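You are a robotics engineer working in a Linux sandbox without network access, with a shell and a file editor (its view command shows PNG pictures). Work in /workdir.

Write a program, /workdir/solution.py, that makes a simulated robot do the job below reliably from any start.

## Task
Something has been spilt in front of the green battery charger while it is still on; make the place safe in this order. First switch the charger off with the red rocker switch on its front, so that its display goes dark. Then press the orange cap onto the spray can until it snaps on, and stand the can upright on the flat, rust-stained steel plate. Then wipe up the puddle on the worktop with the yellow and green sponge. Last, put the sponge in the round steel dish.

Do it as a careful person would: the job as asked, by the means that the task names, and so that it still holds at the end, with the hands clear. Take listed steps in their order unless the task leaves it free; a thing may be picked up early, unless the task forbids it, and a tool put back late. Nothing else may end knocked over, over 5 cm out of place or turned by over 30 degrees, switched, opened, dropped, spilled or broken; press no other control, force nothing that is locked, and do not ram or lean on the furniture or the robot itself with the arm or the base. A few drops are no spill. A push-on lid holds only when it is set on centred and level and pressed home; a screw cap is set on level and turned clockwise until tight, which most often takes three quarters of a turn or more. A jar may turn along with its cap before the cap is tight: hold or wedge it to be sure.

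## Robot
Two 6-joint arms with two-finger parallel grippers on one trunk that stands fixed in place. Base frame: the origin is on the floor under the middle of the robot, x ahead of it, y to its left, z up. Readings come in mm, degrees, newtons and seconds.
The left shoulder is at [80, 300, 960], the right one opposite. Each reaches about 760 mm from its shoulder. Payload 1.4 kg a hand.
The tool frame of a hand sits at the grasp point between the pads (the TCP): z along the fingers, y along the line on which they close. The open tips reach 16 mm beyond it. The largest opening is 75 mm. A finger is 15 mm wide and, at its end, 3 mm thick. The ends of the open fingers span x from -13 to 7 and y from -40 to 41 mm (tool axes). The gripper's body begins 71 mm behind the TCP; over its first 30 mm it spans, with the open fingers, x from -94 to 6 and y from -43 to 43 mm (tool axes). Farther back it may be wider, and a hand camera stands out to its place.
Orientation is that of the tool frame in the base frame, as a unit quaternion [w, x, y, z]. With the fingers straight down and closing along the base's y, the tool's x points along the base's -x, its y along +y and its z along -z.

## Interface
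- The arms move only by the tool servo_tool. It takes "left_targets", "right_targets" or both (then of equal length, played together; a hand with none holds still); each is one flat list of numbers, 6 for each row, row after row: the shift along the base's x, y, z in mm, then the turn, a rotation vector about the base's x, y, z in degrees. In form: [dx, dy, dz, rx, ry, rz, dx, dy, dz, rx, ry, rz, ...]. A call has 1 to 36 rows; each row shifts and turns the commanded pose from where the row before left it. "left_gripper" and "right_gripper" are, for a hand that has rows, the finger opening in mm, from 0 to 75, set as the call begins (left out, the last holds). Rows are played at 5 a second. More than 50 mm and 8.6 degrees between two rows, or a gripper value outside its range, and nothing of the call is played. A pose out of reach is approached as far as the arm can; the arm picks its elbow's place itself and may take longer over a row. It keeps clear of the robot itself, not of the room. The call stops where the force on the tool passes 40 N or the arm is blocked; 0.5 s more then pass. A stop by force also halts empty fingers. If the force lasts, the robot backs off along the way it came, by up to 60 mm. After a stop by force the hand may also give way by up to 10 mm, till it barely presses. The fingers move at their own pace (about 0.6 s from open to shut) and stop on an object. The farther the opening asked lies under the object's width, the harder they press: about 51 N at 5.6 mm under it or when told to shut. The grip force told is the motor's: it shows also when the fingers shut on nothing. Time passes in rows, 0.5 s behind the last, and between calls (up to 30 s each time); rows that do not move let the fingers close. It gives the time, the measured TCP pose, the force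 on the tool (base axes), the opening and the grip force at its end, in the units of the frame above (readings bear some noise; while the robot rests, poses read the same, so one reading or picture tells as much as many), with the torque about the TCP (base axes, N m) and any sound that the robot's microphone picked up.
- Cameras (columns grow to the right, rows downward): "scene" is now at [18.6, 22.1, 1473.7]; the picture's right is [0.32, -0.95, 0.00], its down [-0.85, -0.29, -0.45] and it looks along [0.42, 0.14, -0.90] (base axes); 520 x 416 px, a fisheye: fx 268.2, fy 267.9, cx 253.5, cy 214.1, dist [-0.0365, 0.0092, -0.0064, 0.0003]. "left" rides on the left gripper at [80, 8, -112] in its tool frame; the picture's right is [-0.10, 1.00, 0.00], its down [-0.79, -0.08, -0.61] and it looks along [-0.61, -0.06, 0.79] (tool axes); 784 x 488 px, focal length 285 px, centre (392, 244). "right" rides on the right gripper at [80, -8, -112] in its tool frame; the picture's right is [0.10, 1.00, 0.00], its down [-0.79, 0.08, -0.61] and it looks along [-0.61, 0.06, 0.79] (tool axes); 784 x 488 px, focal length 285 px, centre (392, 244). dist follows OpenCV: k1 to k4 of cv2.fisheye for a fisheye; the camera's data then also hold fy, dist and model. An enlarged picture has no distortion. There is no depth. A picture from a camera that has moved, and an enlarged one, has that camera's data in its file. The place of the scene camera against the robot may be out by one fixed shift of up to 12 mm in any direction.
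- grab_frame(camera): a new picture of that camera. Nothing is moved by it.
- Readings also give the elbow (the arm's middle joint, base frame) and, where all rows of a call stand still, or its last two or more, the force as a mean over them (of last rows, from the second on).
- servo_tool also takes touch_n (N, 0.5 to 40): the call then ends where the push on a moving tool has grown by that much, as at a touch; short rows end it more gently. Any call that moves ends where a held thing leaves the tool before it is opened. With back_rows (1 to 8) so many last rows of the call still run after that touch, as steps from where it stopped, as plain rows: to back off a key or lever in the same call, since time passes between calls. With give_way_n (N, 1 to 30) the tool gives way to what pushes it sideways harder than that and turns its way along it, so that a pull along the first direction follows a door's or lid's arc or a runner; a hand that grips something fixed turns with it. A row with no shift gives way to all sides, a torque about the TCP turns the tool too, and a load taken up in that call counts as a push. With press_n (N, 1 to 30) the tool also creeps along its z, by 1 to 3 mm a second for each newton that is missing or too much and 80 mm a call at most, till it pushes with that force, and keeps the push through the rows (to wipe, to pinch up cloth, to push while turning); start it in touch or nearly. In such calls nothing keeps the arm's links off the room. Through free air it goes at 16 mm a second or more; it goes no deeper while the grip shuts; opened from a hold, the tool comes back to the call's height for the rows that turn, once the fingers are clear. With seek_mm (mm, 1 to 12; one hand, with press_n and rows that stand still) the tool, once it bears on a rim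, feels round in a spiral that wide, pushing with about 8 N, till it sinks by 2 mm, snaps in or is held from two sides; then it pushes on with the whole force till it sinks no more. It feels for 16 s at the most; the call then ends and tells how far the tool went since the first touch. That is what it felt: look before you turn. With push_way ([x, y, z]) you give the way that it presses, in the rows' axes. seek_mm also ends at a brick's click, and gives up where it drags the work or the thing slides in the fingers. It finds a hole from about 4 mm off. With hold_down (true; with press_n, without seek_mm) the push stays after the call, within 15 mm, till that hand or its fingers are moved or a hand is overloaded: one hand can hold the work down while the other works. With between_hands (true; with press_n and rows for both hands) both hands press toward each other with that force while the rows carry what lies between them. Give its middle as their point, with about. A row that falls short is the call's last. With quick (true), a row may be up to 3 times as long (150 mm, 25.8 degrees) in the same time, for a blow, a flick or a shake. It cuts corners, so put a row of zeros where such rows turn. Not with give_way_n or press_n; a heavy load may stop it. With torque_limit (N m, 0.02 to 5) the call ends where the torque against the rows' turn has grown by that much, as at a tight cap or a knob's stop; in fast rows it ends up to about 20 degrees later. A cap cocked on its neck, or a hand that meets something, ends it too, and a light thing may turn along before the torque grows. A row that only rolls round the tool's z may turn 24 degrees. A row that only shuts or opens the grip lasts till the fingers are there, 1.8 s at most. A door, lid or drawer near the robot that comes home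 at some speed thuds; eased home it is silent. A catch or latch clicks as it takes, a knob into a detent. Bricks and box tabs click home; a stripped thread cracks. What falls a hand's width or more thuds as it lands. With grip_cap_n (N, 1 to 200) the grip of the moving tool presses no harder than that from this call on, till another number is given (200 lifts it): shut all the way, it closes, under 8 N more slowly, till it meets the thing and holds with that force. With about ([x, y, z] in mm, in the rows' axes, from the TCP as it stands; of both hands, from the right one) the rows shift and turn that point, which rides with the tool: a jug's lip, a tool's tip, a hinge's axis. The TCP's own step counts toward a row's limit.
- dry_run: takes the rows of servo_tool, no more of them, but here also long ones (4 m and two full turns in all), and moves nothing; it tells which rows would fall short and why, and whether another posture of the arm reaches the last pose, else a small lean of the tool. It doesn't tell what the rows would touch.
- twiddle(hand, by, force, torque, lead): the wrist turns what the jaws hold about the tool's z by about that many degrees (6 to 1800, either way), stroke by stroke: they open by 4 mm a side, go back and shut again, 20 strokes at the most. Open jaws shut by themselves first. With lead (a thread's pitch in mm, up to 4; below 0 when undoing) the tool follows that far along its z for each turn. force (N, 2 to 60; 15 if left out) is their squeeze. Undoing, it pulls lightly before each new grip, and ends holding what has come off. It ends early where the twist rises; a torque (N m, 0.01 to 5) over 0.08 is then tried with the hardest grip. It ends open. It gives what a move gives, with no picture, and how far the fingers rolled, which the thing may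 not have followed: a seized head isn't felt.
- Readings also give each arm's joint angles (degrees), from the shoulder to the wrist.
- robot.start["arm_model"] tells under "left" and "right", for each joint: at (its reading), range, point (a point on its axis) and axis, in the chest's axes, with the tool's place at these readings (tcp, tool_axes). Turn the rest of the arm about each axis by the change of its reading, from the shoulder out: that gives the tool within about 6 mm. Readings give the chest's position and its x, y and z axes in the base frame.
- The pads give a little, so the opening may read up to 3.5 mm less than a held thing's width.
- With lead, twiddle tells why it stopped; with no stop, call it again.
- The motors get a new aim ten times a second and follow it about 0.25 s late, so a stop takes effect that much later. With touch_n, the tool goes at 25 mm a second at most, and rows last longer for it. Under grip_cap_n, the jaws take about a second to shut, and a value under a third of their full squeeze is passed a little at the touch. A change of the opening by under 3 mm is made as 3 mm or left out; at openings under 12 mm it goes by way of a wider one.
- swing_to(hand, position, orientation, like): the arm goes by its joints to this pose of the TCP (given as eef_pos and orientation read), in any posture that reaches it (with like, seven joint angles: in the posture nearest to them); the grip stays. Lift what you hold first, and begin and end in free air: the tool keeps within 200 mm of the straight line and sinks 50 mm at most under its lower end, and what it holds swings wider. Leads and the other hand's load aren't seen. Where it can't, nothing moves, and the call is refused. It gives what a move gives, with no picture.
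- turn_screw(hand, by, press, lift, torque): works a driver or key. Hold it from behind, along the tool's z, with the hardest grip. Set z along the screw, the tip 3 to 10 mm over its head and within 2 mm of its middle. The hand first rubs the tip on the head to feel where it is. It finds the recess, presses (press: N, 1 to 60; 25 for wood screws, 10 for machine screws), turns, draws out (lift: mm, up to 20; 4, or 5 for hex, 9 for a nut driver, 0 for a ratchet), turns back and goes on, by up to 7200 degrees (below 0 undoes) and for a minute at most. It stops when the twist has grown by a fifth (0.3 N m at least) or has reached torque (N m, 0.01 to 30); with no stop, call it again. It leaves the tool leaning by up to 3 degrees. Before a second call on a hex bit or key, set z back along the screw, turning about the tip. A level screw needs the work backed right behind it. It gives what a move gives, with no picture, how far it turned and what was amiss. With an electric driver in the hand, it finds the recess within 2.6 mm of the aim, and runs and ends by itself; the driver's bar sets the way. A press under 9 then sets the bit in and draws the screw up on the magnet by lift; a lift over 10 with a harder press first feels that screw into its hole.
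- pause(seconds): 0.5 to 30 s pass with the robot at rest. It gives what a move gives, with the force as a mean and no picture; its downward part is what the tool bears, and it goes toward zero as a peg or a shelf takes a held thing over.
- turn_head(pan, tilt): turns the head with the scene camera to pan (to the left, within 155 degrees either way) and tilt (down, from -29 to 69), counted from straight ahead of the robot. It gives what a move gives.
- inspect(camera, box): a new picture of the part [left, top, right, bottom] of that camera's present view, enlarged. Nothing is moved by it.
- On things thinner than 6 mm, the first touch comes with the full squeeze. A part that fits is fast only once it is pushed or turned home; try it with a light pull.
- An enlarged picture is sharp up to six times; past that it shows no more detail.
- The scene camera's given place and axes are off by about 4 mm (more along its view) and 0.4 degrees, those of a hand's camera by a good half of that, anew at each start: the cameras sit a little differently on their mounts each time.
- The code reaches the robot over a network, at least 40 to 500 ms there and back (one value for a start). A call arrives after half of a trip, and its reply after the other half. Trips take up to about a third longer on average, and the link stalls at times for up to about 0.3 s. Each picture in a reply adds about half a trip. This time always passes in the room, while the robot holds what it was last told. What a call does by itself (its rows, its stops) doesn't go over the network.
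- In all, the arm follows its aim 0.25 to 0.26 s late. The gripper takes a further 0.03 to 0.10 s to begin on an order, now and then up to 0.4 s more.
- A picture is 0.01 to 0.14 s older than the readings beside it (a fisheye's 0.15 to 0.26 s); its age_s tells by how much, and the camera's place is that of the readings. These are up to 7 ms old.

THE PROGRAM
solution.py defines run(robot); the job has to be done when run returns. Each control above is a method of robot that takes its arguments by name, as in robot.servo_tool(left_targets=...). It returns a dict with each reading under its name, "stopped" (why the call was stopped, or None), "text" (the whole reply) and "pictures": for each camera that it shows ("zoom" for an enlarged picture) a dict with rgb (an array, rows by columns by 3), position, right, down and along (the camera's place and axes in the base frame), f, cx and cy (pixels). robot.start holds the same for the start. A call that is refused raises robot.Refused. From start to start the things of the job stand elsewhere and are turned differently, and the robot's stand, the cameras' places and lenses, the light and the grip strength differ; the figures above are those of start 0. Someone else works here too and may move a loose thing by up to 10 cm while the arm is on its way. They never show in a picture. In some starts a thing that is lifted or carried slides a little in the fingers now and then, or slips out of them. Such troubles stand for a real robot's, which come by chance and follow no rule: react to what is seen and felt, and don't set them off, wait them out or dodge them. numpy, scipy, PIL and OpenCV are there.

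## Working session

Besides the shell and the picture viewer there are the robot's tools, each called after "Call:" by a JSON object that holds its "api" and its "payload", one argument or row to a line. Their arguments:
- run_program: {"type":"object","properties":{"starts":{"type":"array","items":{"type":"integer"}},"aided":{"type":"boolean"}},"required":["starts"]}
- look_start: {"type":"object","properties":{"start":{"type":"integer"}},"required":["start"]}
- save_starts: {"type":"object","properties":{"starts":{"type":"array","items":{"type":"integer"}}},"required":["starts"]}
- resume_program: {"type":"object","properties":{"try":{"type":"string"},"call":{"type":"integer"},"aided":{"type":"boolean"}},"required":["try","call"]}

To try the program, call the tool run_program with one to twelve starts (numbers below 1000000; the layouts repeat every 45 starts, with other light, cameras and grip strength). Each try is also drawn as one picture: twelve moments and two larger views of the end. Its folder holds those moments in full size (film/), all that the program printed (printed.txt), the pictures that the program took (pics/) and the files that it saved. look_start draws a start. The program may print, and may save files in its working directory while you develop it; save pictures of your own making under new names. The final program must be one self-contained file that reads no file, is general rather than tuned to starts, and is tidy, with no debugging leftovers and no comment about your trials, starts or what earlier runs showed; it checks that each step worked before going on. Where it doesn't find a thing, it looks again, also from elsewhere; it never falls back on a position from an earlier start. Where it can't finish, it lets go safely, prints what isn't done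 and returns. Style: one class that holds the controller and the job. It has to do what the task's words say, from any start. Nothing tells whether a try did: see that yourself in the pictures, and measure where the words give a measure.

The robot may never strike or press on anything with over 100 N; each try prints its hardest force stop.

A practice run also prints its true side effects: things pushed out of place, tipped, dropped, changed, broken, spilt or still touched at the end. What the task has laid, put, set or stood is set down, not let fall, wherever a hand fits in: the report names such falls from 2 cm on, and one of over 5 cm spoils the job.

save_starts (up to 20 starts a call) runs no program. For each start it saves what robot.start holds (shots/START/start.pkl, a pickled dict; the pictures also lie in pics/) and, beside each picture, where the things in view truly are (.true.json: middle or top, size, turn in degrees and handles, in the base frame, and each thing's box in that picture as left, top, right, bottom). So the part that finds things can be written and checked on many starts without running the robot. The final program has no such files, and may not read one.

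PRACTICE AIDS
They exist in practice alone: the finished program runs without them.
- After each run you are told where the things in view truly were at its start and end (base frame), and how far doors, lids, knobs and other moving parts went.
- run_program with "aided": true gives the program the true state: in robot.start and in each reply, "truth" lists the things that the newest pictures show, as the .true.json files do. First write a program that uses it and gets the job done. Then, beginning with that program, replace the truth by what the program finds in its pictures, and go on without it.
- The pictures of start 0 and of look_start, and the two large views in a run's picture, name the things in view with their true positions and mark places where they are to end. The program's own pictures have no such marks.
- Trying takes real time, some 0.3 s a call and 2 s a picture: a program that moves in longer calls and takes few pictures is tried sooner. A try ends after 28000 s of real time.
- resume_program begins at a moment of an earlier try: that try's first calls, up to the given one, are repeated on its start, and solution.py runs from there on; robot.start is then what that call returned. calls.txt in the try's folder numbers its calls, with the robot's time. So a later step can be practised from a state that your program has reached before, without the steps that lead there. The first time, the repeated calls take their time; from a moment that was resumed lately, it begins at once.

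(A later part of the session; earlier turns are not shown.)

Call:
{"api": "run_program", "payload": {
  "starts": [56,31,35,36,37,38,42,44,45,46,47,53]
}}

```text
start 56: the program ran to its end; ended at 305 s after 185 calls; force stops 0; side effects: none; picture: runs/033_start56/film.png
truly, at the start (base frame, mm): charger switch middle [669.0, 130.0, 979.0], turned to 12.0 degrees (shut -12.0, open 12.0); brake cleaner can middle [502.0, 204.0, 991.0], turned -92.0 degrees; steel plate middle [570.0, 315.0, 916.0], turned 0.0 degrees; sponge middle [606.0, -261.0, 926.0]; steel parts dish middle [612.0, -424.0, 931.0], turned 7.0 degrees; lid middle [550.0, 90.0, 933.0], turned -90.0 degrees; socket case lid middle [621.0, 584.0, 920.0], turned to -0.0 degrees (shut 180.0, open 0.0); sixth drawer middle [660.0, 530.0, 757.0], slid to 0.0 (shut 0.0, open 420.0); battery charger middle [750.0, 190.0, 997.0], turned -90.0 degrees; eighth drawer middle [660.0, -555.0, 757.0], slid to 0.0 (shut 0.0, open 420.0); black charger lead middle [780.0, 186.0, 915.0]; red charger lead middle [767.0, 137.0, 921.0]; seventh drawer middle [660.0, -1.0, 757.0], slid to 0.0 (shut 0.0, open 420.0); 13 mm wrench middle [816.0, -210.0, 914.0], turned 10.0 degrees; air chuck middle [775.0, -542.0, 919.0], turned -180.0 degrees; air hose middle [841.0, -375.0, 916.0]
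truly, at the end (base frame, mm): charger switch middle [669.0, 130.0, 977.0], turned to -12.0 degrees (shut -12.0, open 12.0); brake cleaner can middle [568.0, 313.0, 1003.0], turned -77.0 degrees; steel plate middle [570.0, 315.0, 916.0], turned 0.0 degrees; sponge middle [619.0, -422.0, 940.0]; steel parts dish middle [612.0, -424.0, 931.0], turned 7.0 degrees; lid middle [568.0, 313.0, 1075.0], turned -93.0 degrees; socket case lid middle [621.0, 584.0, 920.0], turned to -0.0 degrees (shut 180.0, open 0.0)
truly, parts that move: charger switch turns from -12 (shut) to 12 (open) degrees: 12 at the start, -12 to 12 on the way, -12 at the end; socket case lid turns from 180 (shut) to 0 (open) degrees: -0 at the start, -0 to -0 on the way, -0 at the end; sixth drawer slides from 0 (shut) to 420 (open) mm: 0 at the start, 0 to 0 on the way, 0 at the end; eighth drawer slides from 0 (shut) to 420 (open) mm: 0 at the start, 0 to 0 on the way, 0 at the end; seventh drawer slides from 0 (shut) to 420 (open) mm: 0 at the start, 0 to 0 on the way, 0 at the end; nail slides from 0 (shut) to 32 (open) mm: 0 at the start, 0 to 0 on the way, 0 at the end; test button slides from 0 (shut) to 2 (open) mm: -0 at the start, -0 to -0 on the way, -0 at the end; light button slides from 0 (shut) to 2 (open) mm: -0 at the start, -0 to -0 on the way, -0 at the end
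The job is done.

start 31: the program ran to its end; ended at 246 s after 174 calls; force stops 0; side effects: none; picture: runs/033_start31/film.png
truly, at the start (base frame, mm): charger switch middle [669.0, 180.0, 979.0], turned to 12.0 degrees (shut -12.0, open 12.0); brake cleaner can middle [507.0, 239.0, 991.0], turned 121.0 degrees; steel plate middle [570.0, 365.0, 916.0], turned 0.0 degrees; sponge middle [530.0, -220.0, 926.0]; steel parts dish middle [615.0, -363.0, 931.0], turned -160.0 degrees; lid middle [550.0, 140.0, 933.0], turned -90.0 degrees; eighth drawer middle [660.0, -505.0, 757.0], slid to 0.0 (shut 0.0, open 420.0)
truly, at the end (base frame, mm): charger switch middle [669.0, 180.0, 977.0], turned to -12.0 degrees (shut -12.0, open 12.0); brake cleaner can middle [580.0, 365.0, 1003.0], turned 138.0 degrees; steel plate middle [570.0, 365.0, 916.0], turned 0.0 degrees; sponge middle [622.0, -360.0, 940.0]; steel parts dish middle [615.0, -363.0, 931.0], turned -160.0 degrees; lid middle [580.0, 365.0, 1075.0], turned -111.0 degrees; socket case lid middle [621.0, 634.0, 920.0], turned to -0.0 degrees (shut 180.0, open 0.0)
truly, parts that move: charger switch turns from -12 (shut) to 12 (open) degrees: 12 at the start, -12 to 12 on the way, -12 at the end; eighth drawer slides from 0 (shut) to 420 (open) mm: 0 at the start, 0 to 0 on the way, 0 at the end; socket case lid turns from 180 (shut) to 0 (open) degrees: -0 at the start, -0 to -0 on the way, -0 at the end; seventh drawer slides from 0 (shut) to 420 (open) mm: 0 at the start, 0 to 0 on the way, 0 at the end; nail slides from 0 (shut) to 32 (open) mm: 0 at the start, 0 to 0 on the way, 0 at the end; sixth drawer slides from 0 (shut) to 420 (open) mm: 0 at the start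, 0 to 0 on the way, 0 at the end; test button slides from 0 (shut) to 2 (open) mm: -0 at the start, -0 to -0 on the way, -0 at the end; light button slides from 0 (shut) to 2 (open) mm: -0 at the start, -0 to -0 on the way, -0 at the end
The job is done.

start 35: the program ran to its end; ended at 320 s after 208 calls; force stops 0; side effects: none; picture: runs/033_start35/film.png
truly, at the start (base frame, mm): charger switch middle [719.0, 230.0, 979.0], turned to 12.0 degrees (shut -12.0, open 12.0); brake cleaner can middle [667.0, 284.0, 991.0], turned -125.0 degrees; steel plate middle [620.0, 415.0, 916.0], turned 0.0 degrees; sponge middle [544.0, -125.0, 926.0]; steel parts dish middle [590.0, -281.0, 931.0], turned 162.0 degrees; lid middle [600.0, 190.0, 933.0], turned -90.0 degrees; eighth drawer middle [710.0, -455.0, 757.0], slid to 0.0 (shut 0.0, open 420.0); seventh drawer middle [710.0, 99.0, 757.0], slid to 0.0 (shut 0.0, open 420.0); battery charger middle [800.0, 290.0, 997.0], turned -90.0 degrees; red charger lead middle [817.0, 237.0, 921.0]; black charger lead middle [830.0, 286.0, 915.0]
truly, at the end (base frame, mm): charger switch middle [719.0, 230.0, 977.0], turned to -12.0 degrees (shut -12.0, open 12.0); brake cleaner can middle [604.0, 413.0, 1003.0], turned -112.0 degrees; steel plate middle [620.0, 415.0, 916.0], turned 0.0 degrees; sponge middle [587.0, -271.0, 940.0]; steel parts dish middle [590.0, -281.0, 931.0], turned 162.0 degrees; lid middle [604.0, 413.0, 1075.0], turned -68.0 degrees
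truly, parts that move: charger switch turns from -12 (shut) to 12 (open) degrees: 12 at the start, -12 to 12 on the way, -12 at the end; eighth drawer slides from 0 (shut) to 420 (open) mm: 0 at the start, 0 to 0 on the way, 0 at the end; seventh drawer slides from 0 (shut) to 420 (open) mm: 0 at the start, 0 to 0 on the way, 0 at the end; socket case lid turns from 180 (shut) to 0 (open) degrees: -0 at the start, -0 to -0 on the way, -0 at the end; nail slides from 0 (shut) to 32 (open) mm: 0 at the start, 0 to 0 on the way, 0 at the end; sixth drawer slides from 0 (shut) to 420 (open) mm: 0 at the start, 0 to 0 on the way, 0 at the end; test button slides from 0 (shut) to 2 (open) mm: -0 at the start, -0 to -0 on the way, -0 at the end; light button slides from 0 (shut) to 2 (open) mm: -0 at the start, -0 to -0 on the way, -0 at the end
Trouble: the fingers do not get round the sponge.
Trouble: the right arm does not reach so far.
The job is done.

start 36: the program ran to its end; ended at 231 s after 162 calls; force stops 0; side effects: none; picture: runs/033_start36/film.png
truly, at the start (base frame, mm): charger switch middle [619.0, 180.0, 979.0], turned to 12.0 degrees (shut -12.0, open 12.0); brake cleaner can middle [541.0, 259.0, 991.0], turned 98.0 degrees; steel plate middle [520.0, 365.0, 916.0], turned 0.0 degrees; sponge middle [462.0, -217.0, 926.0]; steel parts dish middle [610.0, -280.0, 931.0], turned -90.0 degrees; lid middle [500.0, 140.0, 933.0], turned -90.0 degrees; eighth drawer middle [610.0, -505.0, 757.0], slid to 0.0 (shut 0.0, open 420.0); battery charger middle [700.0, 240.0, 997.0], turned -90.0 degrees; seventh drawer middle [610.0, 49.0, 757.0], slid to 0.0 (shut 0.0, open 420.0); red charger lead middle [717.0, 187.0, 921.0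]; socket case lid middle [571.0, 634.0, 920.0], turned to -0.0 degrees (shut 180.0, open 0.0); black charger lead middle [730.0, 236.0, 915.0]; sixth drawer middle [610.0, 580.0, 757.0], slid to 0.0 (shut 0.0, open 420.0)
truly, at the end (base frame, mm): charger switch middle [619.0, 180.0, 977.0], turned to -12.0 degrees (shut -12.0, open 12.0); brake cleaner can middle [508.0, 350.0, 1003.0], turned 100.0 degrees; steel plate middle [520.0, 365.0, 916.0], turned 0.0 degrees; sponge middle [605.0, -272.0, 940.0]; steel parts dish middle [610.0, -280.0, 931.0], turned -90.0 degrees; lid middle [508.0, 350.0, 1075.0], turned -73.0 degrees; socket case lid middle [571.0, 634.0, 920.0], turned to -0.0 degrees (shut 180.0, open 0.0)
truly, parts that move: charger switch turns from -12 (shut) to 12 (open) degrees: 12 at the start, -12 to 12 on the way, -12 at the end; eighth drawer slides from 0 (shut) to 420 (open) mm: 0 at the start, 0 to 0 on the way, 0 at the end; seventh drawer slides from 0 (shut) to 420 (open) mm: 0 at the start, 0 to 0 on the way, 0 at the end; socket case lid turns from 180 (shut) to 0 (open) degrees: -0 at the start, -0 to -0 on the way, -0 at the end; sixth drawer slides from 0 (shut) to 420 (open) mm: 0 at the start, 0 to 0 on the way, 0 at the end; nail slides from 0 (shut) to 32 (open) mm: 0 at the start, 0 to 0 on the way, 0 at the end; test button slides from 0 (shut) to 2 (open) mm: -0 at the start, -0 to -0 on the way, -0 at the end; air switch turns from -12 (shut) to 12 (open) degrees: -12 at the start, -12 to -12 on the way, -12 at the end
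The job is done.

start 37: the program ran to its end; ended at 362 s after 202 calls; force stops 0; side effects: none; picture: runs/033_start37/film.png
truly, at the start (base frame, mm): charger switch middle [669.0, 180.0, 979.0], turned to 12.0 degrees (shut -12.0, open 12.0); brake cleaner can middle [586.0, 254.0, 991.0], turned -92.0 degrees; steel plate middle [553.0, 362.0, 916.0], turned 5.0 degrees; sponge middle [570.0, -177.0, 926.0]; steel parts dish middle [648.0, -359.0, 931.0], turned -161.0 degrees; lid middle [550.0, 140.0, 933.0], turned -90.0 degrees; eighth drawer middle [660.0, -505.0, 757.0], slid to 0.0 (shut 0.0, open 420.0); battery charger middle [750.0, 240.0, 997.0], turned -90.0 degrees; red charger lead middle [767.0, 187.0, 921.0]; seventh drawer middle [660.0, 49.0, 757.0], slid to 0.0 (shut 0.0, open 420.0); black charger lead middle [780.0, 236.0, 915.0]; socket case lid middle [621.0, 634.0, 920.0], turned to -0.0 degrees (shut 180.0, open 0.0); sixth drawer middle [660.0, 580.0, 757.0], slid to 0.0 (shut 0.0, open 420.0); air chuck middle [775.0, -492.0, 919.0], turned -180.0 degrees; 13 mm wrench middle [816.0, -160.0, 914.0], turned 10.0 degrees; black charger clamp middle [755.0, 33.0, 919.0], turned 180.0 degrees
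truly, at the end (base frame, mm): charger switch middle [669.0, 179.0, 977.0], turned to -12.0 degrees (shut -12.0, open 12.0); brake cleaner can middle [540.0, 351.0, 1003.0], turned -97.0 degrees; steel plate middle [553.0, 362.0, 916.0], turned 5.0 degrees; sponge middle [652.0, -355.0, 940.0]; steel parts dish middle [648.0, -359.0, 931.0], turned -161.0 degrees; lid middle [540.0, 351.0, 1075.0], turned -84.0 degrees; socket case lid middle [621.0, 634.0, 920.0], turned to -0.0 degrees (shut 180.0, open 0.0)
truly, parts that move: charger switch turns from -12 (shut) to 12 (open) degrees: 12 at the start, -12 to 12 on the way, -12 at the end; eighth drawer slides from 0 (shut) to 420 (open) mm: 0 at the start, 0 to 0 on the way, 0 at the end; seventh drawer slides from 0 (shut) to 420 (open) mm: 0 at the start, 0 to 0 on the way, 0 at the end; socket case lid turns from 180 (shut) to 0 (open) degrees: -0 at the start, -0 to -0 on the way, -0 at the end; sixth drawer slides from 0 (shut) to 420 (open) mm: 0 at the start, 0 to 0 on the way, 0 at the end; nail slides from 0 (shut) to 32 (open) mm: 0 at the start, 0 to 0 on the way, 0 at the end; test button slides from 0 (shut) to 2 (open) mm: -0 at the start, -0 to -0 on the way, -0 at the end; light button slides from 0 (shut) to 2 (open) mm: -0 at the start, -0 to -0 on the way, -0 at the end
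Trouble: the charger is not where it was.
The job is done.

start 38: the program ran to its end; ended at 226 s after 153 calls; force stops 0; side effects: none; picture: runs/033_start38/film.png
truly, at the start (base frame, mm): charger switch middle [669.0, 180.0, 979.0], turned to 12.0 degrees (shut -12.0, open 12.0); brake cleaner can middle [594.0, 240.0, 991.0], turned 81.0 degrees; steel plate middle [570.0, 373.0, 916.0], turned 4.0 degrees; sponge middle [503.0, -195.0, 926.0]; steel parts dish middle [639.0, -377.0, 931.0], turned 139.0 degrees; lid middle [550.0, 140.0, 933.0], turned -90.0 degrees; eighth drawer middle [660.0, -505.0, 757.0], slid to 0.0 (shut 0.0, open 420.0); battery charger middle [750.0, 240.0, 997.0], turned -90.0 degrees; seventh drawer middle [660.0, 49.0, 757.0], slid to 0.0 (shut 0.0, open 420.0); red charger lead middle [767.0, 187.0, 921.0]; black charger lead middle [780.0, 236.0, 915.0]; socket case lid middle [621.0, 634.0, 920.0], turned to -0.0 degrees (shut 180.0, open 0.0); sixth drawer middle [660.0, 580.0, 757.0], slid to 0.0 (shut 0.0, open 420.0); 13 mm wrench middle [816.0, -160.0, 914.0], turned 10.0 degrees; black charger clamp middle [755.0, 33.0, 919.0], turned 180.0 degrees; air hose middle [841.0, -325.0, 916.0]
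truly, at the end (base frame, mm): charger switch middle [669.0, 180.0, 977.0], turned to -11.8 degrees (shut -12.0, open 12.0); brake cleaner can middle [573.0, 370.0, 1003.0], turned 83.0 degrees; steel plate middle [570.0, 373.0, 916.0], turned 4.0 degrees; sponge middle [647.0, -376.0, 940.0]; steel parts dish middle [639.0, -377.0, 931.0], turned 139.0 degrees; lid middle [573.0, 370.0, 1075.0], turned -74.0 degrees; socket case lid middle [621.0, 634.0, 920.0], turned to -0.0 degrees (shut 180.0, open 0.0)
truly, parts that move: charger switch turns from -12 (shut) to 12 (open) degrees: 12 at the start, -12 to 12 on the way, -11.8 at the end; eighth drawer slides from 0 (shut) to 420 (open) mm: 0 at the start, 0 to 0 on the way, 0 at the end; seventh drawer slides from 0 (shut) to 420 (open) mm: 0 at the start, 0 to 0 on the way, 0 at the end; socket case lid turns from 180 (shut) to 0 (open) degrees: -0 at the start, -0 to -0 on the way, -0 at the end; sixth drawer slides from 0 (shut) to 420 (open) mm: 0 at the start, 0 to 0 on the way, 0 at the end; nail slides from 0 (shut) to 32 (open) mm: 0 at the start, 0 to 0 on the way, 0 at the end; test button slides from 0 (shut) to 2 (open) mm: -0 at the start, -0 to -0 on the way, -0 at the end; light button slides from 0 (shut) to 2 (open) mm: -0 at the start, -0 to -0 on the way, -0 at the end
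The job is done.

start 42: the program ran to its end; ended at 249 s after 156 calls; force stops 0; side effects: none; picture: runs/033_start42/film.png
truly, at the start (base frame, mm): charger switch middle [719.0, 180.0, 979.0], turned to 12.0 degrees (shut -12.0, open 12.0); brake cleaner can middle [585.0, 248.0, 991.0], turned -67.0 degrees; steel plate middle [620.0, 365.0, 916.0], turned 0.0 degrees; sponge middle [566.0, -246.0, 926.0]; steel parts dish middle [710.0, -280.0, 931.0], turned -90.0 degrees; lid middle [600.0, 140.0, 933.0], turned -90.0 degrees; eighth drawer middle [710.0, -505.0, 757.0], slid to 0.0 (shut 0.0, open 420.0); battery charger middle [800.0, 240.0, 997.0], turned -90.0 degrees; seventh drawer middle [710.0, 49.0, 757.0], slid to 0.0 (shut 0.0, open 420.0); socket case lid middle [671.0, 634.0, 920.0], turned to -0.0 degrees (shut 180.0, open 0.0); red charger lead middle [817.0, 187.0, 921.0]; black charger lead middle [830.0, 236.0, 915.0]; sixth drawer middle [710.0, 580.0, 757.0], slid to 0.0 (shut 0.0, open 420.0)
truly, at the end (base frame, mm): charger switch middle [719.0, 180.0, 977.0], turned to -12.0 degrees (shut -12.0, open 12.0); brake cleaner can middle [628.0, 368.0, 1003.0], turned -55.0 degrees; steel plate middle [620.0, 365.0, 916.0], turned 0.0 degrees; sponge middle [713.0, -280.0, 940.0]; steel parts dish middle [710.0, -280.0, 931.0], turned -90.0 degrees; lid middle [628.0, 368.0, 1075.0], turned -94.0 degrees
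truly, parts that move: charger switch turns from -12 (shut) to 12 (open) degrees: 12 at the start, -12 to 12 on the way, -12 at the end; eighth drawer slides from 0 (shut) to 420 (open) mm: 0 at the start, 0 to 0 on the way, 0 at the end; seventh drawer slides from 0 (shut) to 420 (open) mm: 0 at the start, 0 to 0 on the way, 0 at the end; socket case lid turns from 180 (shut) to 0 (open) degrees: -0 at the start, -0 to -0 on the way, -0 at the end; sixth drawer slides from 0 (shut) to 420 (open) mm: 0 at the start, 0 to 0 on the way, 0 at the end; nail slides from 0 (shut) to 32 (open) mm: 0 at the start, 0 to 0 on the way, 0 at the end; test button slides from 0 (shut) to 2 (open) mm: -0 at the start, -0 to -0 on the way, -0 at the end; light button slides from 0 (shut) to 2 (open) mm: -0 at the start, -0 to -0 on the way, -0 at the end
The job is done.

start 44: the program ran to its end; ended at 296 s after 170 calls; force stops 0; side effects: none; picture: runs/033_start44/film.png
truly, at the start (base frame, mm): charger switch middle [719.0, 180.0, 979.0], turned to 12.0 degrees (shut -12.0, open 12.0); brake cleaner can middle [561.0, 252.0, 991.0], turned 83.0 degrees; steel plate middle [620.0, 365.0, 916.0], turned 0.0 degrees; sponge middle [551.0, -305.0, 926.0]; steel parts dish middle [710.0, -280.0, 931.0], turned -90.0 degrees; lid middle [600.0, 140.0, 933.0], turned -90.0 degrees; seventh drawer middle [710.0, 49.0, 757.0], slid to 0.0 (shut 0.0, open 420.0); eighth drawer middle [710.0, -505.0, 757.0], slid to 0.0 (shut 0.0, open 420.0); battery charger middle [800.0, 240.0, 997.0], turned -90.0 degrees; red charger lead middle [817.0, 187.0, 921.0]; black charger lead middle [830.0, 236.0, 915.0]
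truly, at the end (base frame, mm): charger switch middle [719.0, 180.0, 977.0], turned to -12.0 degrees (shut -12.0, open 12.0); brake cleaner can middle [631.0, 374.0, 1003.0], turned 96.0 degrees; steel plate middle [620.0, 365.0, 916.0], turned 0.0 degrees; sponge middle [717.0, -280.0, 940.0]; steel parts dish middle [710.0, -280.0, 931.0], turned -90.0 degrees; lid middle [631.0, 374.0, 1075.0], turned -87.0 degrees
truly, parts that move: charger switch turns from -12 (shut) to 12 (open) degrees: 12 at the start, -12 to 12 on the way, -12 at the end; seventh drawer slides from 0 (shut) to 420 (open) mm: 0 at the start, 0 to 0 on the way, 0 at the end; eighth drawer slides from 0 (shut) to 420 (open) mm: 0 at the start, 0 to 0 on the way, 0 at the end; socket case lid turns from 180 (shut) to 0 (open) degrees: -0 at the start, -0 to -0 on the way, -0 at the end; sixth drawer slides from 0 (shut) to 420 (open) mm: 0 at the start, 0 to 0 on the way, 0 at the end; nail slides from 0 (shut) to 32 (open) mm: 0 at the start, 0 to 0 on the way, 0 at the end; test button slides from 0 (shut) to 2 (open) mm: -0 at the start, -0 to -0 on the way, -0 at the end; light button slides from 0 (shut) to 2 (open) mm: -0 at the start, -0 to -0 on the way, -0 at the end
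The job is done.

start 45: the program ran to its end; ended at 231 s after 156 calls; force stops 0; side effects: none; picture: runs/033_start45/film.png
truly, at the start (base frame, mm): charger switch middle [669.0, 180.0, 979.0], turned to 12.0 degrees (shut -12.0, open 12.0); brake cleaner can middle [546.0, 249.0, 991.0], turned -34.0 degrees; steel plate middle [570.0, 365.0, 916.0], turned 0.0 degrees; sponge middle [512.0, -203.0, 926.0]; steel parts dish middle [664.0, -301.0, 931.0], turned -100.0 degrees; lid middle [550.0, 140.0, 933.0], turned -90.0 degrees; eighth drawer middle [660.0, -505.0, 757.0], slid to 0.0 (shut 0.0, open 420.0)
truly, at the end (base frame, mm): charger switch middle [669.0, 180.0, 977.0], turned to -12.0 degrees (shut -12.0, open 12.0); brake cleaner can middle [572.0, 363.0, 1003.0], turned -18.0 degrees; steel plate middle [570.0, 365.0, 916.0], turned 0.0 degrees; sponge middle [670.0, -303.0, 940.0]; steel parts dish middle [664.0, -301.0, 931.0], turned -100.0 degrees; lid middle [572.0, 363.0, 1075.0], turned -83.0 degrees; socket case lid middle [621.0, 634.0, 920.0], turned to -0.0 degrees (shut 180.0, open 0.0)
truly, parts that move: charger switch turns from -12 (shut) to 12 (open) degrees: 12 at the start, -12 to 12 on the way, -12 at the end; eighth drawer slides from 0 (shut) to 420 (open) mm: 0 at the start, 0 to 0 on the way, 0 at the end; socket case lid turns from 180 (shut) to 0 (open) degrees: -0 at the start, -0 to -0 on the way, -0 at the end; seventh drawer slides from 0 (shut) to 420 (open) mm: 0 at the start, 0 to 0 on the way, 0 at the end; nail slides from 0 (shut) to 32 (open) mm: 0 at the start, 0 to 0 on the way, 0 at the end; sixth drawer slides from 0 (shut) to 420 (open) mm: 0 at the start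, 0 to 0 on the way, 0 at the end; test button slides from 0 (shut) to 2 (open) mm: -0 at the start, -0 to -0 on the way, -0 at the end; light button slides from 0 (shut) to 2 (open) mm: -0 at the start, -0 to -0 on the way, -0 at the end
The job is done.

start 46: the program ran to its end; ended at 299 s after 159 calls; force stops 0; side effects: none; picture: runs/033_start46/film.png
truly, at the start (base frame, mm): charger switch middle [669.0, 180.0, 979.0], turned to 12.0 degrees (shut -12.0, open 12.0); brake cleaner can middle [560.0, 242.0, 991.0], turned 26.0 degrees; steel plate middle [540.0, 380.0, 916.0], turned -1.0 degrees; sponge middle [510.0, -319.0, 926.0]; steel parts dish middle [660.0, -280.0, 931.0], turned -90.0 degrees; lid middle [550.0, 140.0, 933.0], turned -90.0 degrees; battery charger middle [750.0, 240.0, 997.0], turned -90.0 degrees; seventh drawer middle [660.0, 49.0, 757.0], slid to 0.0 (shut 0.0, open 420.0); red charger lead middle [767.0, 187.0, 921.0]; black charger lead middle [780.0, 236.0, 915.0]; socket case lid middle [621.0, 634.0, 920.0], turned to -0.0 degrees (shut 180.0, open 0.0); sixth drawer middle [660.0, 580.0, 757.0], slid to 0.0 (shut 0.0, open 420.0); eighth drawer middle [660.0, -505.0, 757.0], slid to 0.0 (shut 0.0, open 420.0); black charger clamp middle [755.0, 33.0, 919.0], turned 180.0 degrees
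truly, at the end (base frame, mm): charger switch middle [669.0, 180.0, 977.0], turned to -12.0 degrees (shut -12.0, open 12.0); brake cleaner can middle [545.0, 385.0, 1003.0], turned 41.0 degrees; steel plate middle [540.0, 380.0, 916.0], turned -2.0 degrees; sponge middle [662.0, -274.0, 940.0]; steel parts dish middle [660.0, -280.0, 931.0], turned -90.0 degrees; lid middle [545.0, 385.0, 1075.0], turned -87.0 degrees; socket case lid middle [621.0, 634.0, 920.0], turned to -0.0 degrees (shut 180.0, open 0.0)
truly, parts that move: charger switch turns from -12 (shut) to 12 (open) degrees: 12 at the start, -12 to 12 on the way, -12 at the end; seventh drawer slides from 0 (shut) to 420 (open) mm: 0 at the start, 0 to 0 on the way, 0 at the end; socket case lid turns from 180 (shut) to 0 (open) degrees: -0 at the start, -0 to -0 on the way, -0 at the end; sixth drawer slides from 0 (shut) to 420 (open) mm: 0 at the start, 0 to 0 on the way, 0 at the end; eighth drawer slides from 0 (shut) to 420 (open) mm: 0 at the start, 0 to 0 on the way, 0 at the end; nail slides from 0 (shut) to 32 (open) mm: 0 at the start, 0 to 0 on the way, 0 at the end; test button slides from 0 (shut) to 2 (open) mm: -0 at the start, -0 to -0 on the way, -0 at the end; light button slides from 0 (shut) to 2 (open) mm: -0 at the start, -0 to -0 on the way, -0 at the end
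The job is done.

start 47: the program ran to its end; ended at 241 s after 161 calls; force stops 0; side effects: none; picture: runs/033_start47/film.png
truly, at the start (base frame, mm): charger switch middle [719.0, 180.0, 979.0], turned to 12.0 degrees (shut -12.0, open 12.0); brake cleaner can middle [656.0, 230.0, 991.0], turned -66.0 degrees; steel plate middle [620.0, 365.0, 916.0], turned 0.0 degrees; sponge middle [565.0, -226.0, 926.0]; steel parts dish middle [642.0, -363.0, 931.0], turned 170.0 degrees; lid middle [600.0, 140.0, 933.0], turned -90.0 degrees; eighth drawer middle [710.0, -505.0, 757.0], slid to 0.0 (shut 0.0, open 420.0); battery charger middle [800.0, 240.0, 997.0], turned -90.0 degrees; seventh drawer middle [710.0, 49.0, 757.0], slid to 0.0 (shut 0.0, open 420.0); socket case lid middle [671.0, 634.0, 920.0], turned to -0.0 degrees (shut 180.0, open 0.0); sixth drawer middle [710.0, 580.0, 757.0], slid to 0.0 (shut 0.0, open 420.0); red charger lead middle [817.0, 187.0, 921.0]; black charger lead middle [830.0, 236.0, 915.0]
truly, at the end (base frame, mm): charger switch middle [719.0, 180.0, 977.0], turned to -12.0 degrees (shut -12.0, open 12.0); brake cleaner can middle [632.0, 372.0, 1003.0], turned -53.0 degrees; steel plate middle [620.0, 365.0, 916.0], turned 0.0 degrees; sponge middle [646.0, -370.0, 940.0]; steel parts dish middle [642.0, -363.0, 931.0], turned 170.0 degrees; lid middle [632.0, 372.0, 1075.0], turned -68.0 degrees
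truly, parts that move: charger switch turns from -12 (shut) to 12 (open) degrees: 12 at the start, -12 to 12 on the way, -12 at the end; eighth drawer slides from 0 (shut) to 420 (open) mm: 0 at the start, 0 to 0 on the way, 0 at the end; seventh drawer slides from 0 (shut) to 420 (open) mm: 0 at the start, 0 to 0 on the way, 0 at the end; socket case lid turns from 180 (shut) to 0 (open) degrees: -0 at the start, -0 to -0 on the way, -0 at the end; sixth drawer slides from 0 (shut) to 420 (open) mm: 0 at the start, 0 to 0 on the way, 0 at the end; nail slides from 0 (shut) to 32 (open) mm: 0 at the start, 0 to 0 on the way, 0 at the end; test button slides from 0 (shut) to 2 (open) mm: -0 at the start, -0 to -0 on the way, -0 at the end; light button slides from 0 (shut) to 2 (open) mm: -0 at the start, -0 to -0 on the way, -0 at the end
The job is done.

start 53: the program ran to its end; ended at 244 s after 158 calls; force stops 0; side effects: none; picture: runs/033_start53/film.png
truly, at the start (base frame, mm): charger switch middle [669.0, 180.0, 979.0], turned to 12.0 degrees (shut -12.0, open 12.0); brake cleaner can middle [598.0, 240.0, 991.0], turned -32.0 degrees; steel plate middle [570.0, 365.0, 916.0], turned 0.0 degrees; sponge middle [505.0, -228.0, 926.0]; steel parts dish middle [594.0, -357.0, 931.0], turned -5.0 degrees; lid middle [550.0, 140.0, 933.0], turned -90.0 degrees; battery charger middle [750.0, 240.0, 997.0], turned -90.0 degrees; seventh drawer middle [660.0, 49.0, 757.0], slid to 0.0 (shut 0.0, open 420.0); red charger lead middle [767.0, 187.0, 921.0]; black charger lead middle [780.0, 236.0, 915.0]; socket case lid middle [621.0, 634.0, 920.0], turned to -0.0 degrees (shut 180.0, open 0.0); sixth drawer middle [660.0,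 580.0, 757.0], slid to 0.0 (shut 0.0, open 420.0); eighth drawer middle [660.0, -505.0, 757.0], slid to 0.0 (shut 0.0, open 420.0); black charger clamp middle [755.0, 33.0, 919.0], turned 180.0 degrees
truly, at the end (base frame, mm): charger switch middle [669.0, 180.0, 977.0], turned to -12.0 degrees (shut -12.0, open 12.0); brake cleaner can middle [580.0, 367.0, 1003.0], turned -19.0 degrees; steel plate middle [570.0, 365.0, 916.0], turned 0.0 degrees; sponge middle [600.0, -356.0, 940.0]; steel parts dish middle [594.0, -357.0, 931.0], turned -5.0 degrees; lid middle [580.0, 367.0, 1075.0], turned -64.0 degrees; socket case lid middle [621.0, 634.0, 920.0], turned to -0.0 degrees (shut 180.0, open 0.0)
truly, parts that move: charger switch turns from -12 (shut) to 12 (open) degrees: 12 at the start, -12 to 12 on the way, -12 at the end; seventh drawer slides from 0 (shut) to 420 (open) mm: 0 at the start, 0 to 0 on the way, 0 at the end; socket case lid turns from 180 (shut) to 0 (open) degrees: -0 at the start, -0 to -0 on the way, -0 at the end; sixth drawer slides from 0 (shut) to 420 (open) mm: 0 at the start, 0 to 0 on the way, 0 at the end; eighth drawer slides from 0 (shut) to 420 (open) mm: 0 at the start, 0 to 0 on the way, 0 at the end; nail slides from 0 (shut) to 32 (open) mm: 0 at the start, 0 to 0 on the way, 0 at the end; test button slides from 0 (shut) to 2 (open) mm: -0 at the start, -0 to -0 on the way, -0 at the end; light button slides from 0 (shut) to 2 (open) mm: -0 at the start, -0 to -0 on the way, -0 at the end
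The job is done.
```

```bash
cd /workdir && python3 dev/sum.py 033 | cut -c1-330; sed -n '/STEP wipe/,/STEP stow/p' runs/032_start31/log.txt | cut -c1-170; ls runs/032_start31 | tr '\n' ' '; grep -h RECHECK runs/033*/log.txt | cut -c14- | tr '\n' ' ' | sed 's/np.float64//g;s/array//g'
```

```text
31 settles 45 x1.5 unmet ['1.8/1.8', '4.2/1.8'] ['fit15_cap:0.58', 'fit17_cap:0.48'] press; click; snap; wet 1437; STOP row 3 (right hand): the held thing left the tool; the comma; wet None
35 settles 52 x1.4 unmet [] ['fit13_cap:0.61', 'fit14_cap:0.55', 'fit15_cap:0.53', 'fit17_cap:0.47', 'fit19_cap:0.55', 'fit38_cappedcan:0.59'] press; click; snap; wet 1306; wipe ('the fingers do not get round the sponge'); SHORTrow 5 (row 5: the arm can't take that pose from this posture; short by 19.0 mm a; wipe ('the right arm
36 settles 44 x1.2 unmet ['8.6/5.0'] ['fit12_cap:0.57', 'fit13_cap:0.56', 'fit17_cap:0.57', 'fit19_cap:0.61'] press; click; snap; wet 1367; wet None
37 settles 49 x1.5 unmet ['4.0/1.8', '6.1/1.8', '6.0/1.8', '5.4/1.8'] ['fit26_cap:0.60'] press; click; switch_off ('the charger is not where it was'); press; press; press; snap; wet 1354; wet None
38 settles 38 x1.3 unmet [] ['fit15_cap:0.61', 'fit17_cap:0.57'] press; click; snap; wet 1434; wet None
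42 settles 43 x1.2 unmet [] ['fit13_cap:0.61', 'fit15_cap:0.51', 'fit17_cap:0.51', 'fit19_cap:0.54'] press; click; snap; wet 1395; wet None
44 settles 46 x1.4 unmet ['1.9/1.8'] ['fit15_cap:0.61', 'fit17_cap:0.56'] press; click; snap; wet 1426; wet None
45 settles 43 x1.2 unmet [] ['fit13_cap:0.60', 'fit14_cap:0.58', 'fit15_cap:0.58', 'fit17_cap:0.48', 'fit19_cap:0.56'] press; click; snap; wet 1375; STOP row 2 (right hand): the held thing left the tool; the comma; wet None
46 settles 44 x1.2 unmet [] ['fit13_cap:0.53', 'fit15_cap:0.49', 'fit17_cap:0.45', 'fit19_cap:0.48'] press; click; snap; wet 1403; wet None
47 settles 41 x1.3 unmet [] ['fit17_cap:0.49', 'fit19_cap:0.58'] press; click; snap; wet 1447; wet None
53 settles 39 x1.2 unmet [] ['fit15_cap:0.58', 'fit17_cap:0.55'] press; click; snap; wet 1362; STOP row 4 (right hand): the held thing left the tool; the comma; STOP row 14 (right hand): the held thing left the tool; the comm; STOP row 6 (right hand): the held thing left the tool; the comma; STOP row 7 (right hand): the held thi
56 settles 50 x1.3 unmet [] ['fit12_cap:0.52', 'fit13_cap:0.59', 'fit17_cap:0.56'] press; click; snap; wet 1392; wet None
STEP wipe
SURVEY sc42 456.0 sponge [524.2 -226.9] -0; charger [751.1 238.3] -2; capped can [582.9 369.6] 0; plate [569.4 366.2] -0; dish [610.5 -374.5] 0;
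WET sc43 (1436, array([547.5, -121.]), array([606. , -50.5]))
t156 grasp_sponge/grip n5 [0. 0. 0.] > [237.6 -523.1 1112.3] op75 g0
t161 grasp_sponge/travel n15 [257.7 298.3 -109.6] > [495.2 -227.6 1001.9] op75 g0 SETTLE x1 w9 miss [ 1.4 0.9 -0.3 -0.1 0.5 0.3] bias [0. 0. 0.]
fit44_sponge grasp_sponge/sight d [5.5 14. 18.1] rot [3.1 -3.6 -0.1] share 0.98 shift [ -0.8 -9.9 -15.4] skew [-3.1 3.6 0. ]
t163 take_sponge/grasp_sponge n6 [24.7 8.1 -32.7] > [522.8 -227.3 961.6] op75 g0 SETTLE x1 w4 miss [ 1.4 0.4 -1.5 -0.2 0.  0.2] bias [0. 0. 0.]
fit45_sponge grasp_sponge/sight d [-0.3 -2.3 0.1] rot [-0.2 -0. -0.5] share 0.83 shift [ -0.5 -7.7 -15.5] skew [-2.9 3.6 0. ]
t165 take_sponge/grasp_sponge n4 [-0.1 -3.8 0.2] > [522.4 -227.2 958.2] op75 g0
t166 take_sponge/grasp_sponge n5 [1.7 0.2 1.7] > [524.3 -226.6 962.8] op75 g0
t168 take_sponge/grasp_sponge n4 [-0.1 -0.4 -2.4] > [524.1 -227.5 961.1] op75 g0 SETTLE x3 w1.8 miss [ 0.1 0.7 -1.  0.2 0.  0.2] bias [ 1.6 0.1 -0.8]
fit46_sponge grasp_sponge/sight d [0.1 0.6 0.1] rot [-0.1 -0.1 0.] share 0.83 shift [ -0.5 -8.5 -15.6] skew [-2.8 3.7 0. ]
t169 take_sponge/grasp_sponge n5 [-0.5 1.5 -27.8] > [524. -227.4 932.3] op75 g0
STOP stopped in row 3 (right hand): the held thing left the tool; the comma
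t172 take_up/grip n5 [0. 0. 0.] > [527.9 -226.7 936.1] op33 g9
t173 take_sponge/grasp_sponge n3 [5. 0.5 34.1] > [527.4 -226.9 947.5] op33 g9
t175 scrub/travel n3 [8.7 7.3 12.9] > [535.8 -220.7 973.] op33 g9 SETTLE x1 w9 miss [ 0.9 0.4 -0.9 0.2 -0.1 0.1] bias [ 1.6 0.1 -0.8]
t177 scrub/travel n6 [57.9 40.4 -2.4] > [594.4 -176.5 971.9] op33 g9 SETTLE x1 w9 miss [-0.2 -1.3 1.5 0.7 -0.6 0.1] bias [ 1.6 0.1 -0.8]
t178 scrub/travel n2 [-1.4 19.2 -16.2] > [594.1 -159.9 960.3] op33 g9 SETTLE x1 w9 miss [ 0.6 -2.1 0.8 0.6 -0.6 -0.2] bias [ 1.6 0.1 -0.8]
t201 wipe/scrub n105 [33.3 10. 16.6] > [625. -147.6 956.] op33 g9
t203 scrub/travel n6 [-9.1 -79.2 25.4] > [619.6 -228. 986.1] op33 g9
t204 scrub/travel n2 [1.9 0.9 9.6] > [621. -227.3 997.3] op33 g9 SETTLE x2 w9 miss [-1.1 -0.1 -1.2 -0.1 -0.2 0. ] bias [1.9 0.7 8.2]
WET sc50 None
STEP stow_sponge
calls.txt film film.png fit05_rocker.jpg fit05_rocker.pkl fit06_rocker.jpg fit06_rocker.pkl fit07_charger.jpg fit07_charger.pkl fit11_cap.jpg fit11_cap.pkl fit12_cap.jpg fit12_cap.pkl fit13_cap.jpg fit13_cap.pkl fit14_cap.jpg fit14_cap.pkl fit15_cap.jpg fit15_cap.pkl fit16_can.jpg fit16_can.pkl fit17_cap.jpg fit17_cap.pkl fit18_can.jpg fit18_can.pkl fit19_cap.jpg fit19_cap.pkl fit20_can.jpg fit20_can.pkl fit27_cappedcan.jpg fit27_cappedcan.pkl fit28_cappedcan.jpg fit28_cappedcan.pkl fit30_cappedcan.jpg fit30_cappedcan.pkl fit31_cappedcan.jpg fit31_cappedcan.pkl fit32_cappedcan.jpg fit32_cappedcan.pkl fit33_cappedcan.jpg fit33_cappedcan.pkl fit34_cappedcan.jpg fit34_cappedcan.pkl fit35_cappedcan.jpg fit35_cappedcan.pkl fit36_cappedcan.jpg fit36_cappedcan.pkl fit44_sponge.jpg fit44_sponge.pkl fit45_sponge.jpg fit45_sponge.pkl fit46_sponge.jpg fit46_sponge.pkl fit59_sponge.jpg fit59_sponge.pkl fit60_sponge.jpg fit60_sponge.pkl fit61_sponge.jpg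 fit61_sponge.pkl fit66_sponge.jpg fit66_sponge.pkl fit67_sponge.jpg fit67_sponge.pkl fit68_sponge.jpg fit68_sponge.pkl held47.pkl held48.pkl held49.pkl held52.pkl held62.pkl held69.pkl held71.pkl log.txt pics printed.txt puddle.pkl sc01.pkl sc02.pkl sc03.pkl sc04.pkl sc08.pkl sc09.pkl sc10.pkl sc21.pkl sc22.pkl sc23.pkl sc24.pkl sc25.pkl sc26.pkl sc29.pkl sc37.pkl sc38.pkl sc39.pkl sc40.pkl sc41.pkl sc42.pkl sc43.pkl sc50.pkl sc51.pkl sc53.pkl sc54.pkl sc55.pkl sc56.pkl sc57.pkl sc58.pkl sc63.pkl sc64.pkl sc65.pkl sc70.pkl sc72.pkl sc73.pkl sc74.pkl solution.py plate (([-7.6, 0.3]), (0.58)) plate (([-4.1, -1.]), (0.64)) plate (([-1.9, -1.1]), (0.57)) plate (([0.3, 4.4]), (0.58)) plate (([0.1, 0.2]), (0.66)) plate (([6.8, 6.4]), (0.46)) plate (([0.1, -0.]), (0.68)) plate (([3.6, 3.2]), (0.61)) plate (([0.1, 0.1]), (0.8)) plate (([-0.3, 0.2]), (0.68)) plate (([-2.5, -1.6]), (0.59)) plate (([-2.8, 2.3]), (0.58)) plate (([-7.3, 0.3]), (0.41)) plate (([0.2, 0.2]), (0.7)) plate (([-0.2, 0.1]), (0.55)) plate (([-0.6, -0.3]), (0.51)) plate (([3.9, 3.2]), (0.77)) plate (([3.7, 3.5]), (0.67)) plate (([0.2, -0.2]), (0.81)) plate (([-0.1, -0.6]), (0.66)) plate (([-4.2, -2.9]), (0.63)) plate (([-5.4, 1.3]), (0.59)) plate None plate (([-0.3, 0.2]), (0.68)) 
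```

```bash
cd /workdir; ls; ls dev; wc -l dev/p*.py solution.py; ls runs | tail -30
```

```text
dev
mont.py
pics
runs
shots
solution.py
start0
tab.py
tab2.py
v
an1.py
an10.py
an11.py
an12.py
an13.py
an14.py
an15.py
an16.py
an17.py
an18.py
an19.py
an2.py
an20.py
an21.py
an22.py
an23.py
an24.py
an25.py
an26.py
an27.py
an28.py
an29.py
an3.py
an30.py
an4.py
an5.py
an6.py
an7.py
an8.py
an9.py
base.py
build.sh
dbg.py
e1.py
e10.py
e2.py
e3.py
e4.py
e5.py
e6.py
e7.py
e8.py
e9.py
ed.py
fake.py
lib.py
old_p6.py
p0_head.py
p1_geom.py
p2_old.py
p2_vis.py
p3_shapes.py
p4_arm.py
p5_find.py
p5_old.py
p6_job.py
sim.py
soft.py
sum.py
    31 dev/p0_head.py
    66 dev/p1_geom.py
   199 dev/p2_old.py
   201 dev/p2_vis.py
    11 dev/p3_shapes.py
   117 dev/p4_arm.py
   139 dev/p5_find.py
   132 dev/p5_old.py
   782 dev/p6_job.py
  1438 solution.py
  3116 total
031_start35
031_start41
031_start43
031_start51
031_start56
031_start63
032_start24
032_start26
032_start29
032_start31
032_start33
032_start34
032_start35
032_start40
032_start43
032_start51
032_start56
032_start63
033_start31
033_start35
033_start36
033_start37
033_start38
033_start42
033_start44
033_start45
033_start46
033_start47
033_start53
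033_start56
```

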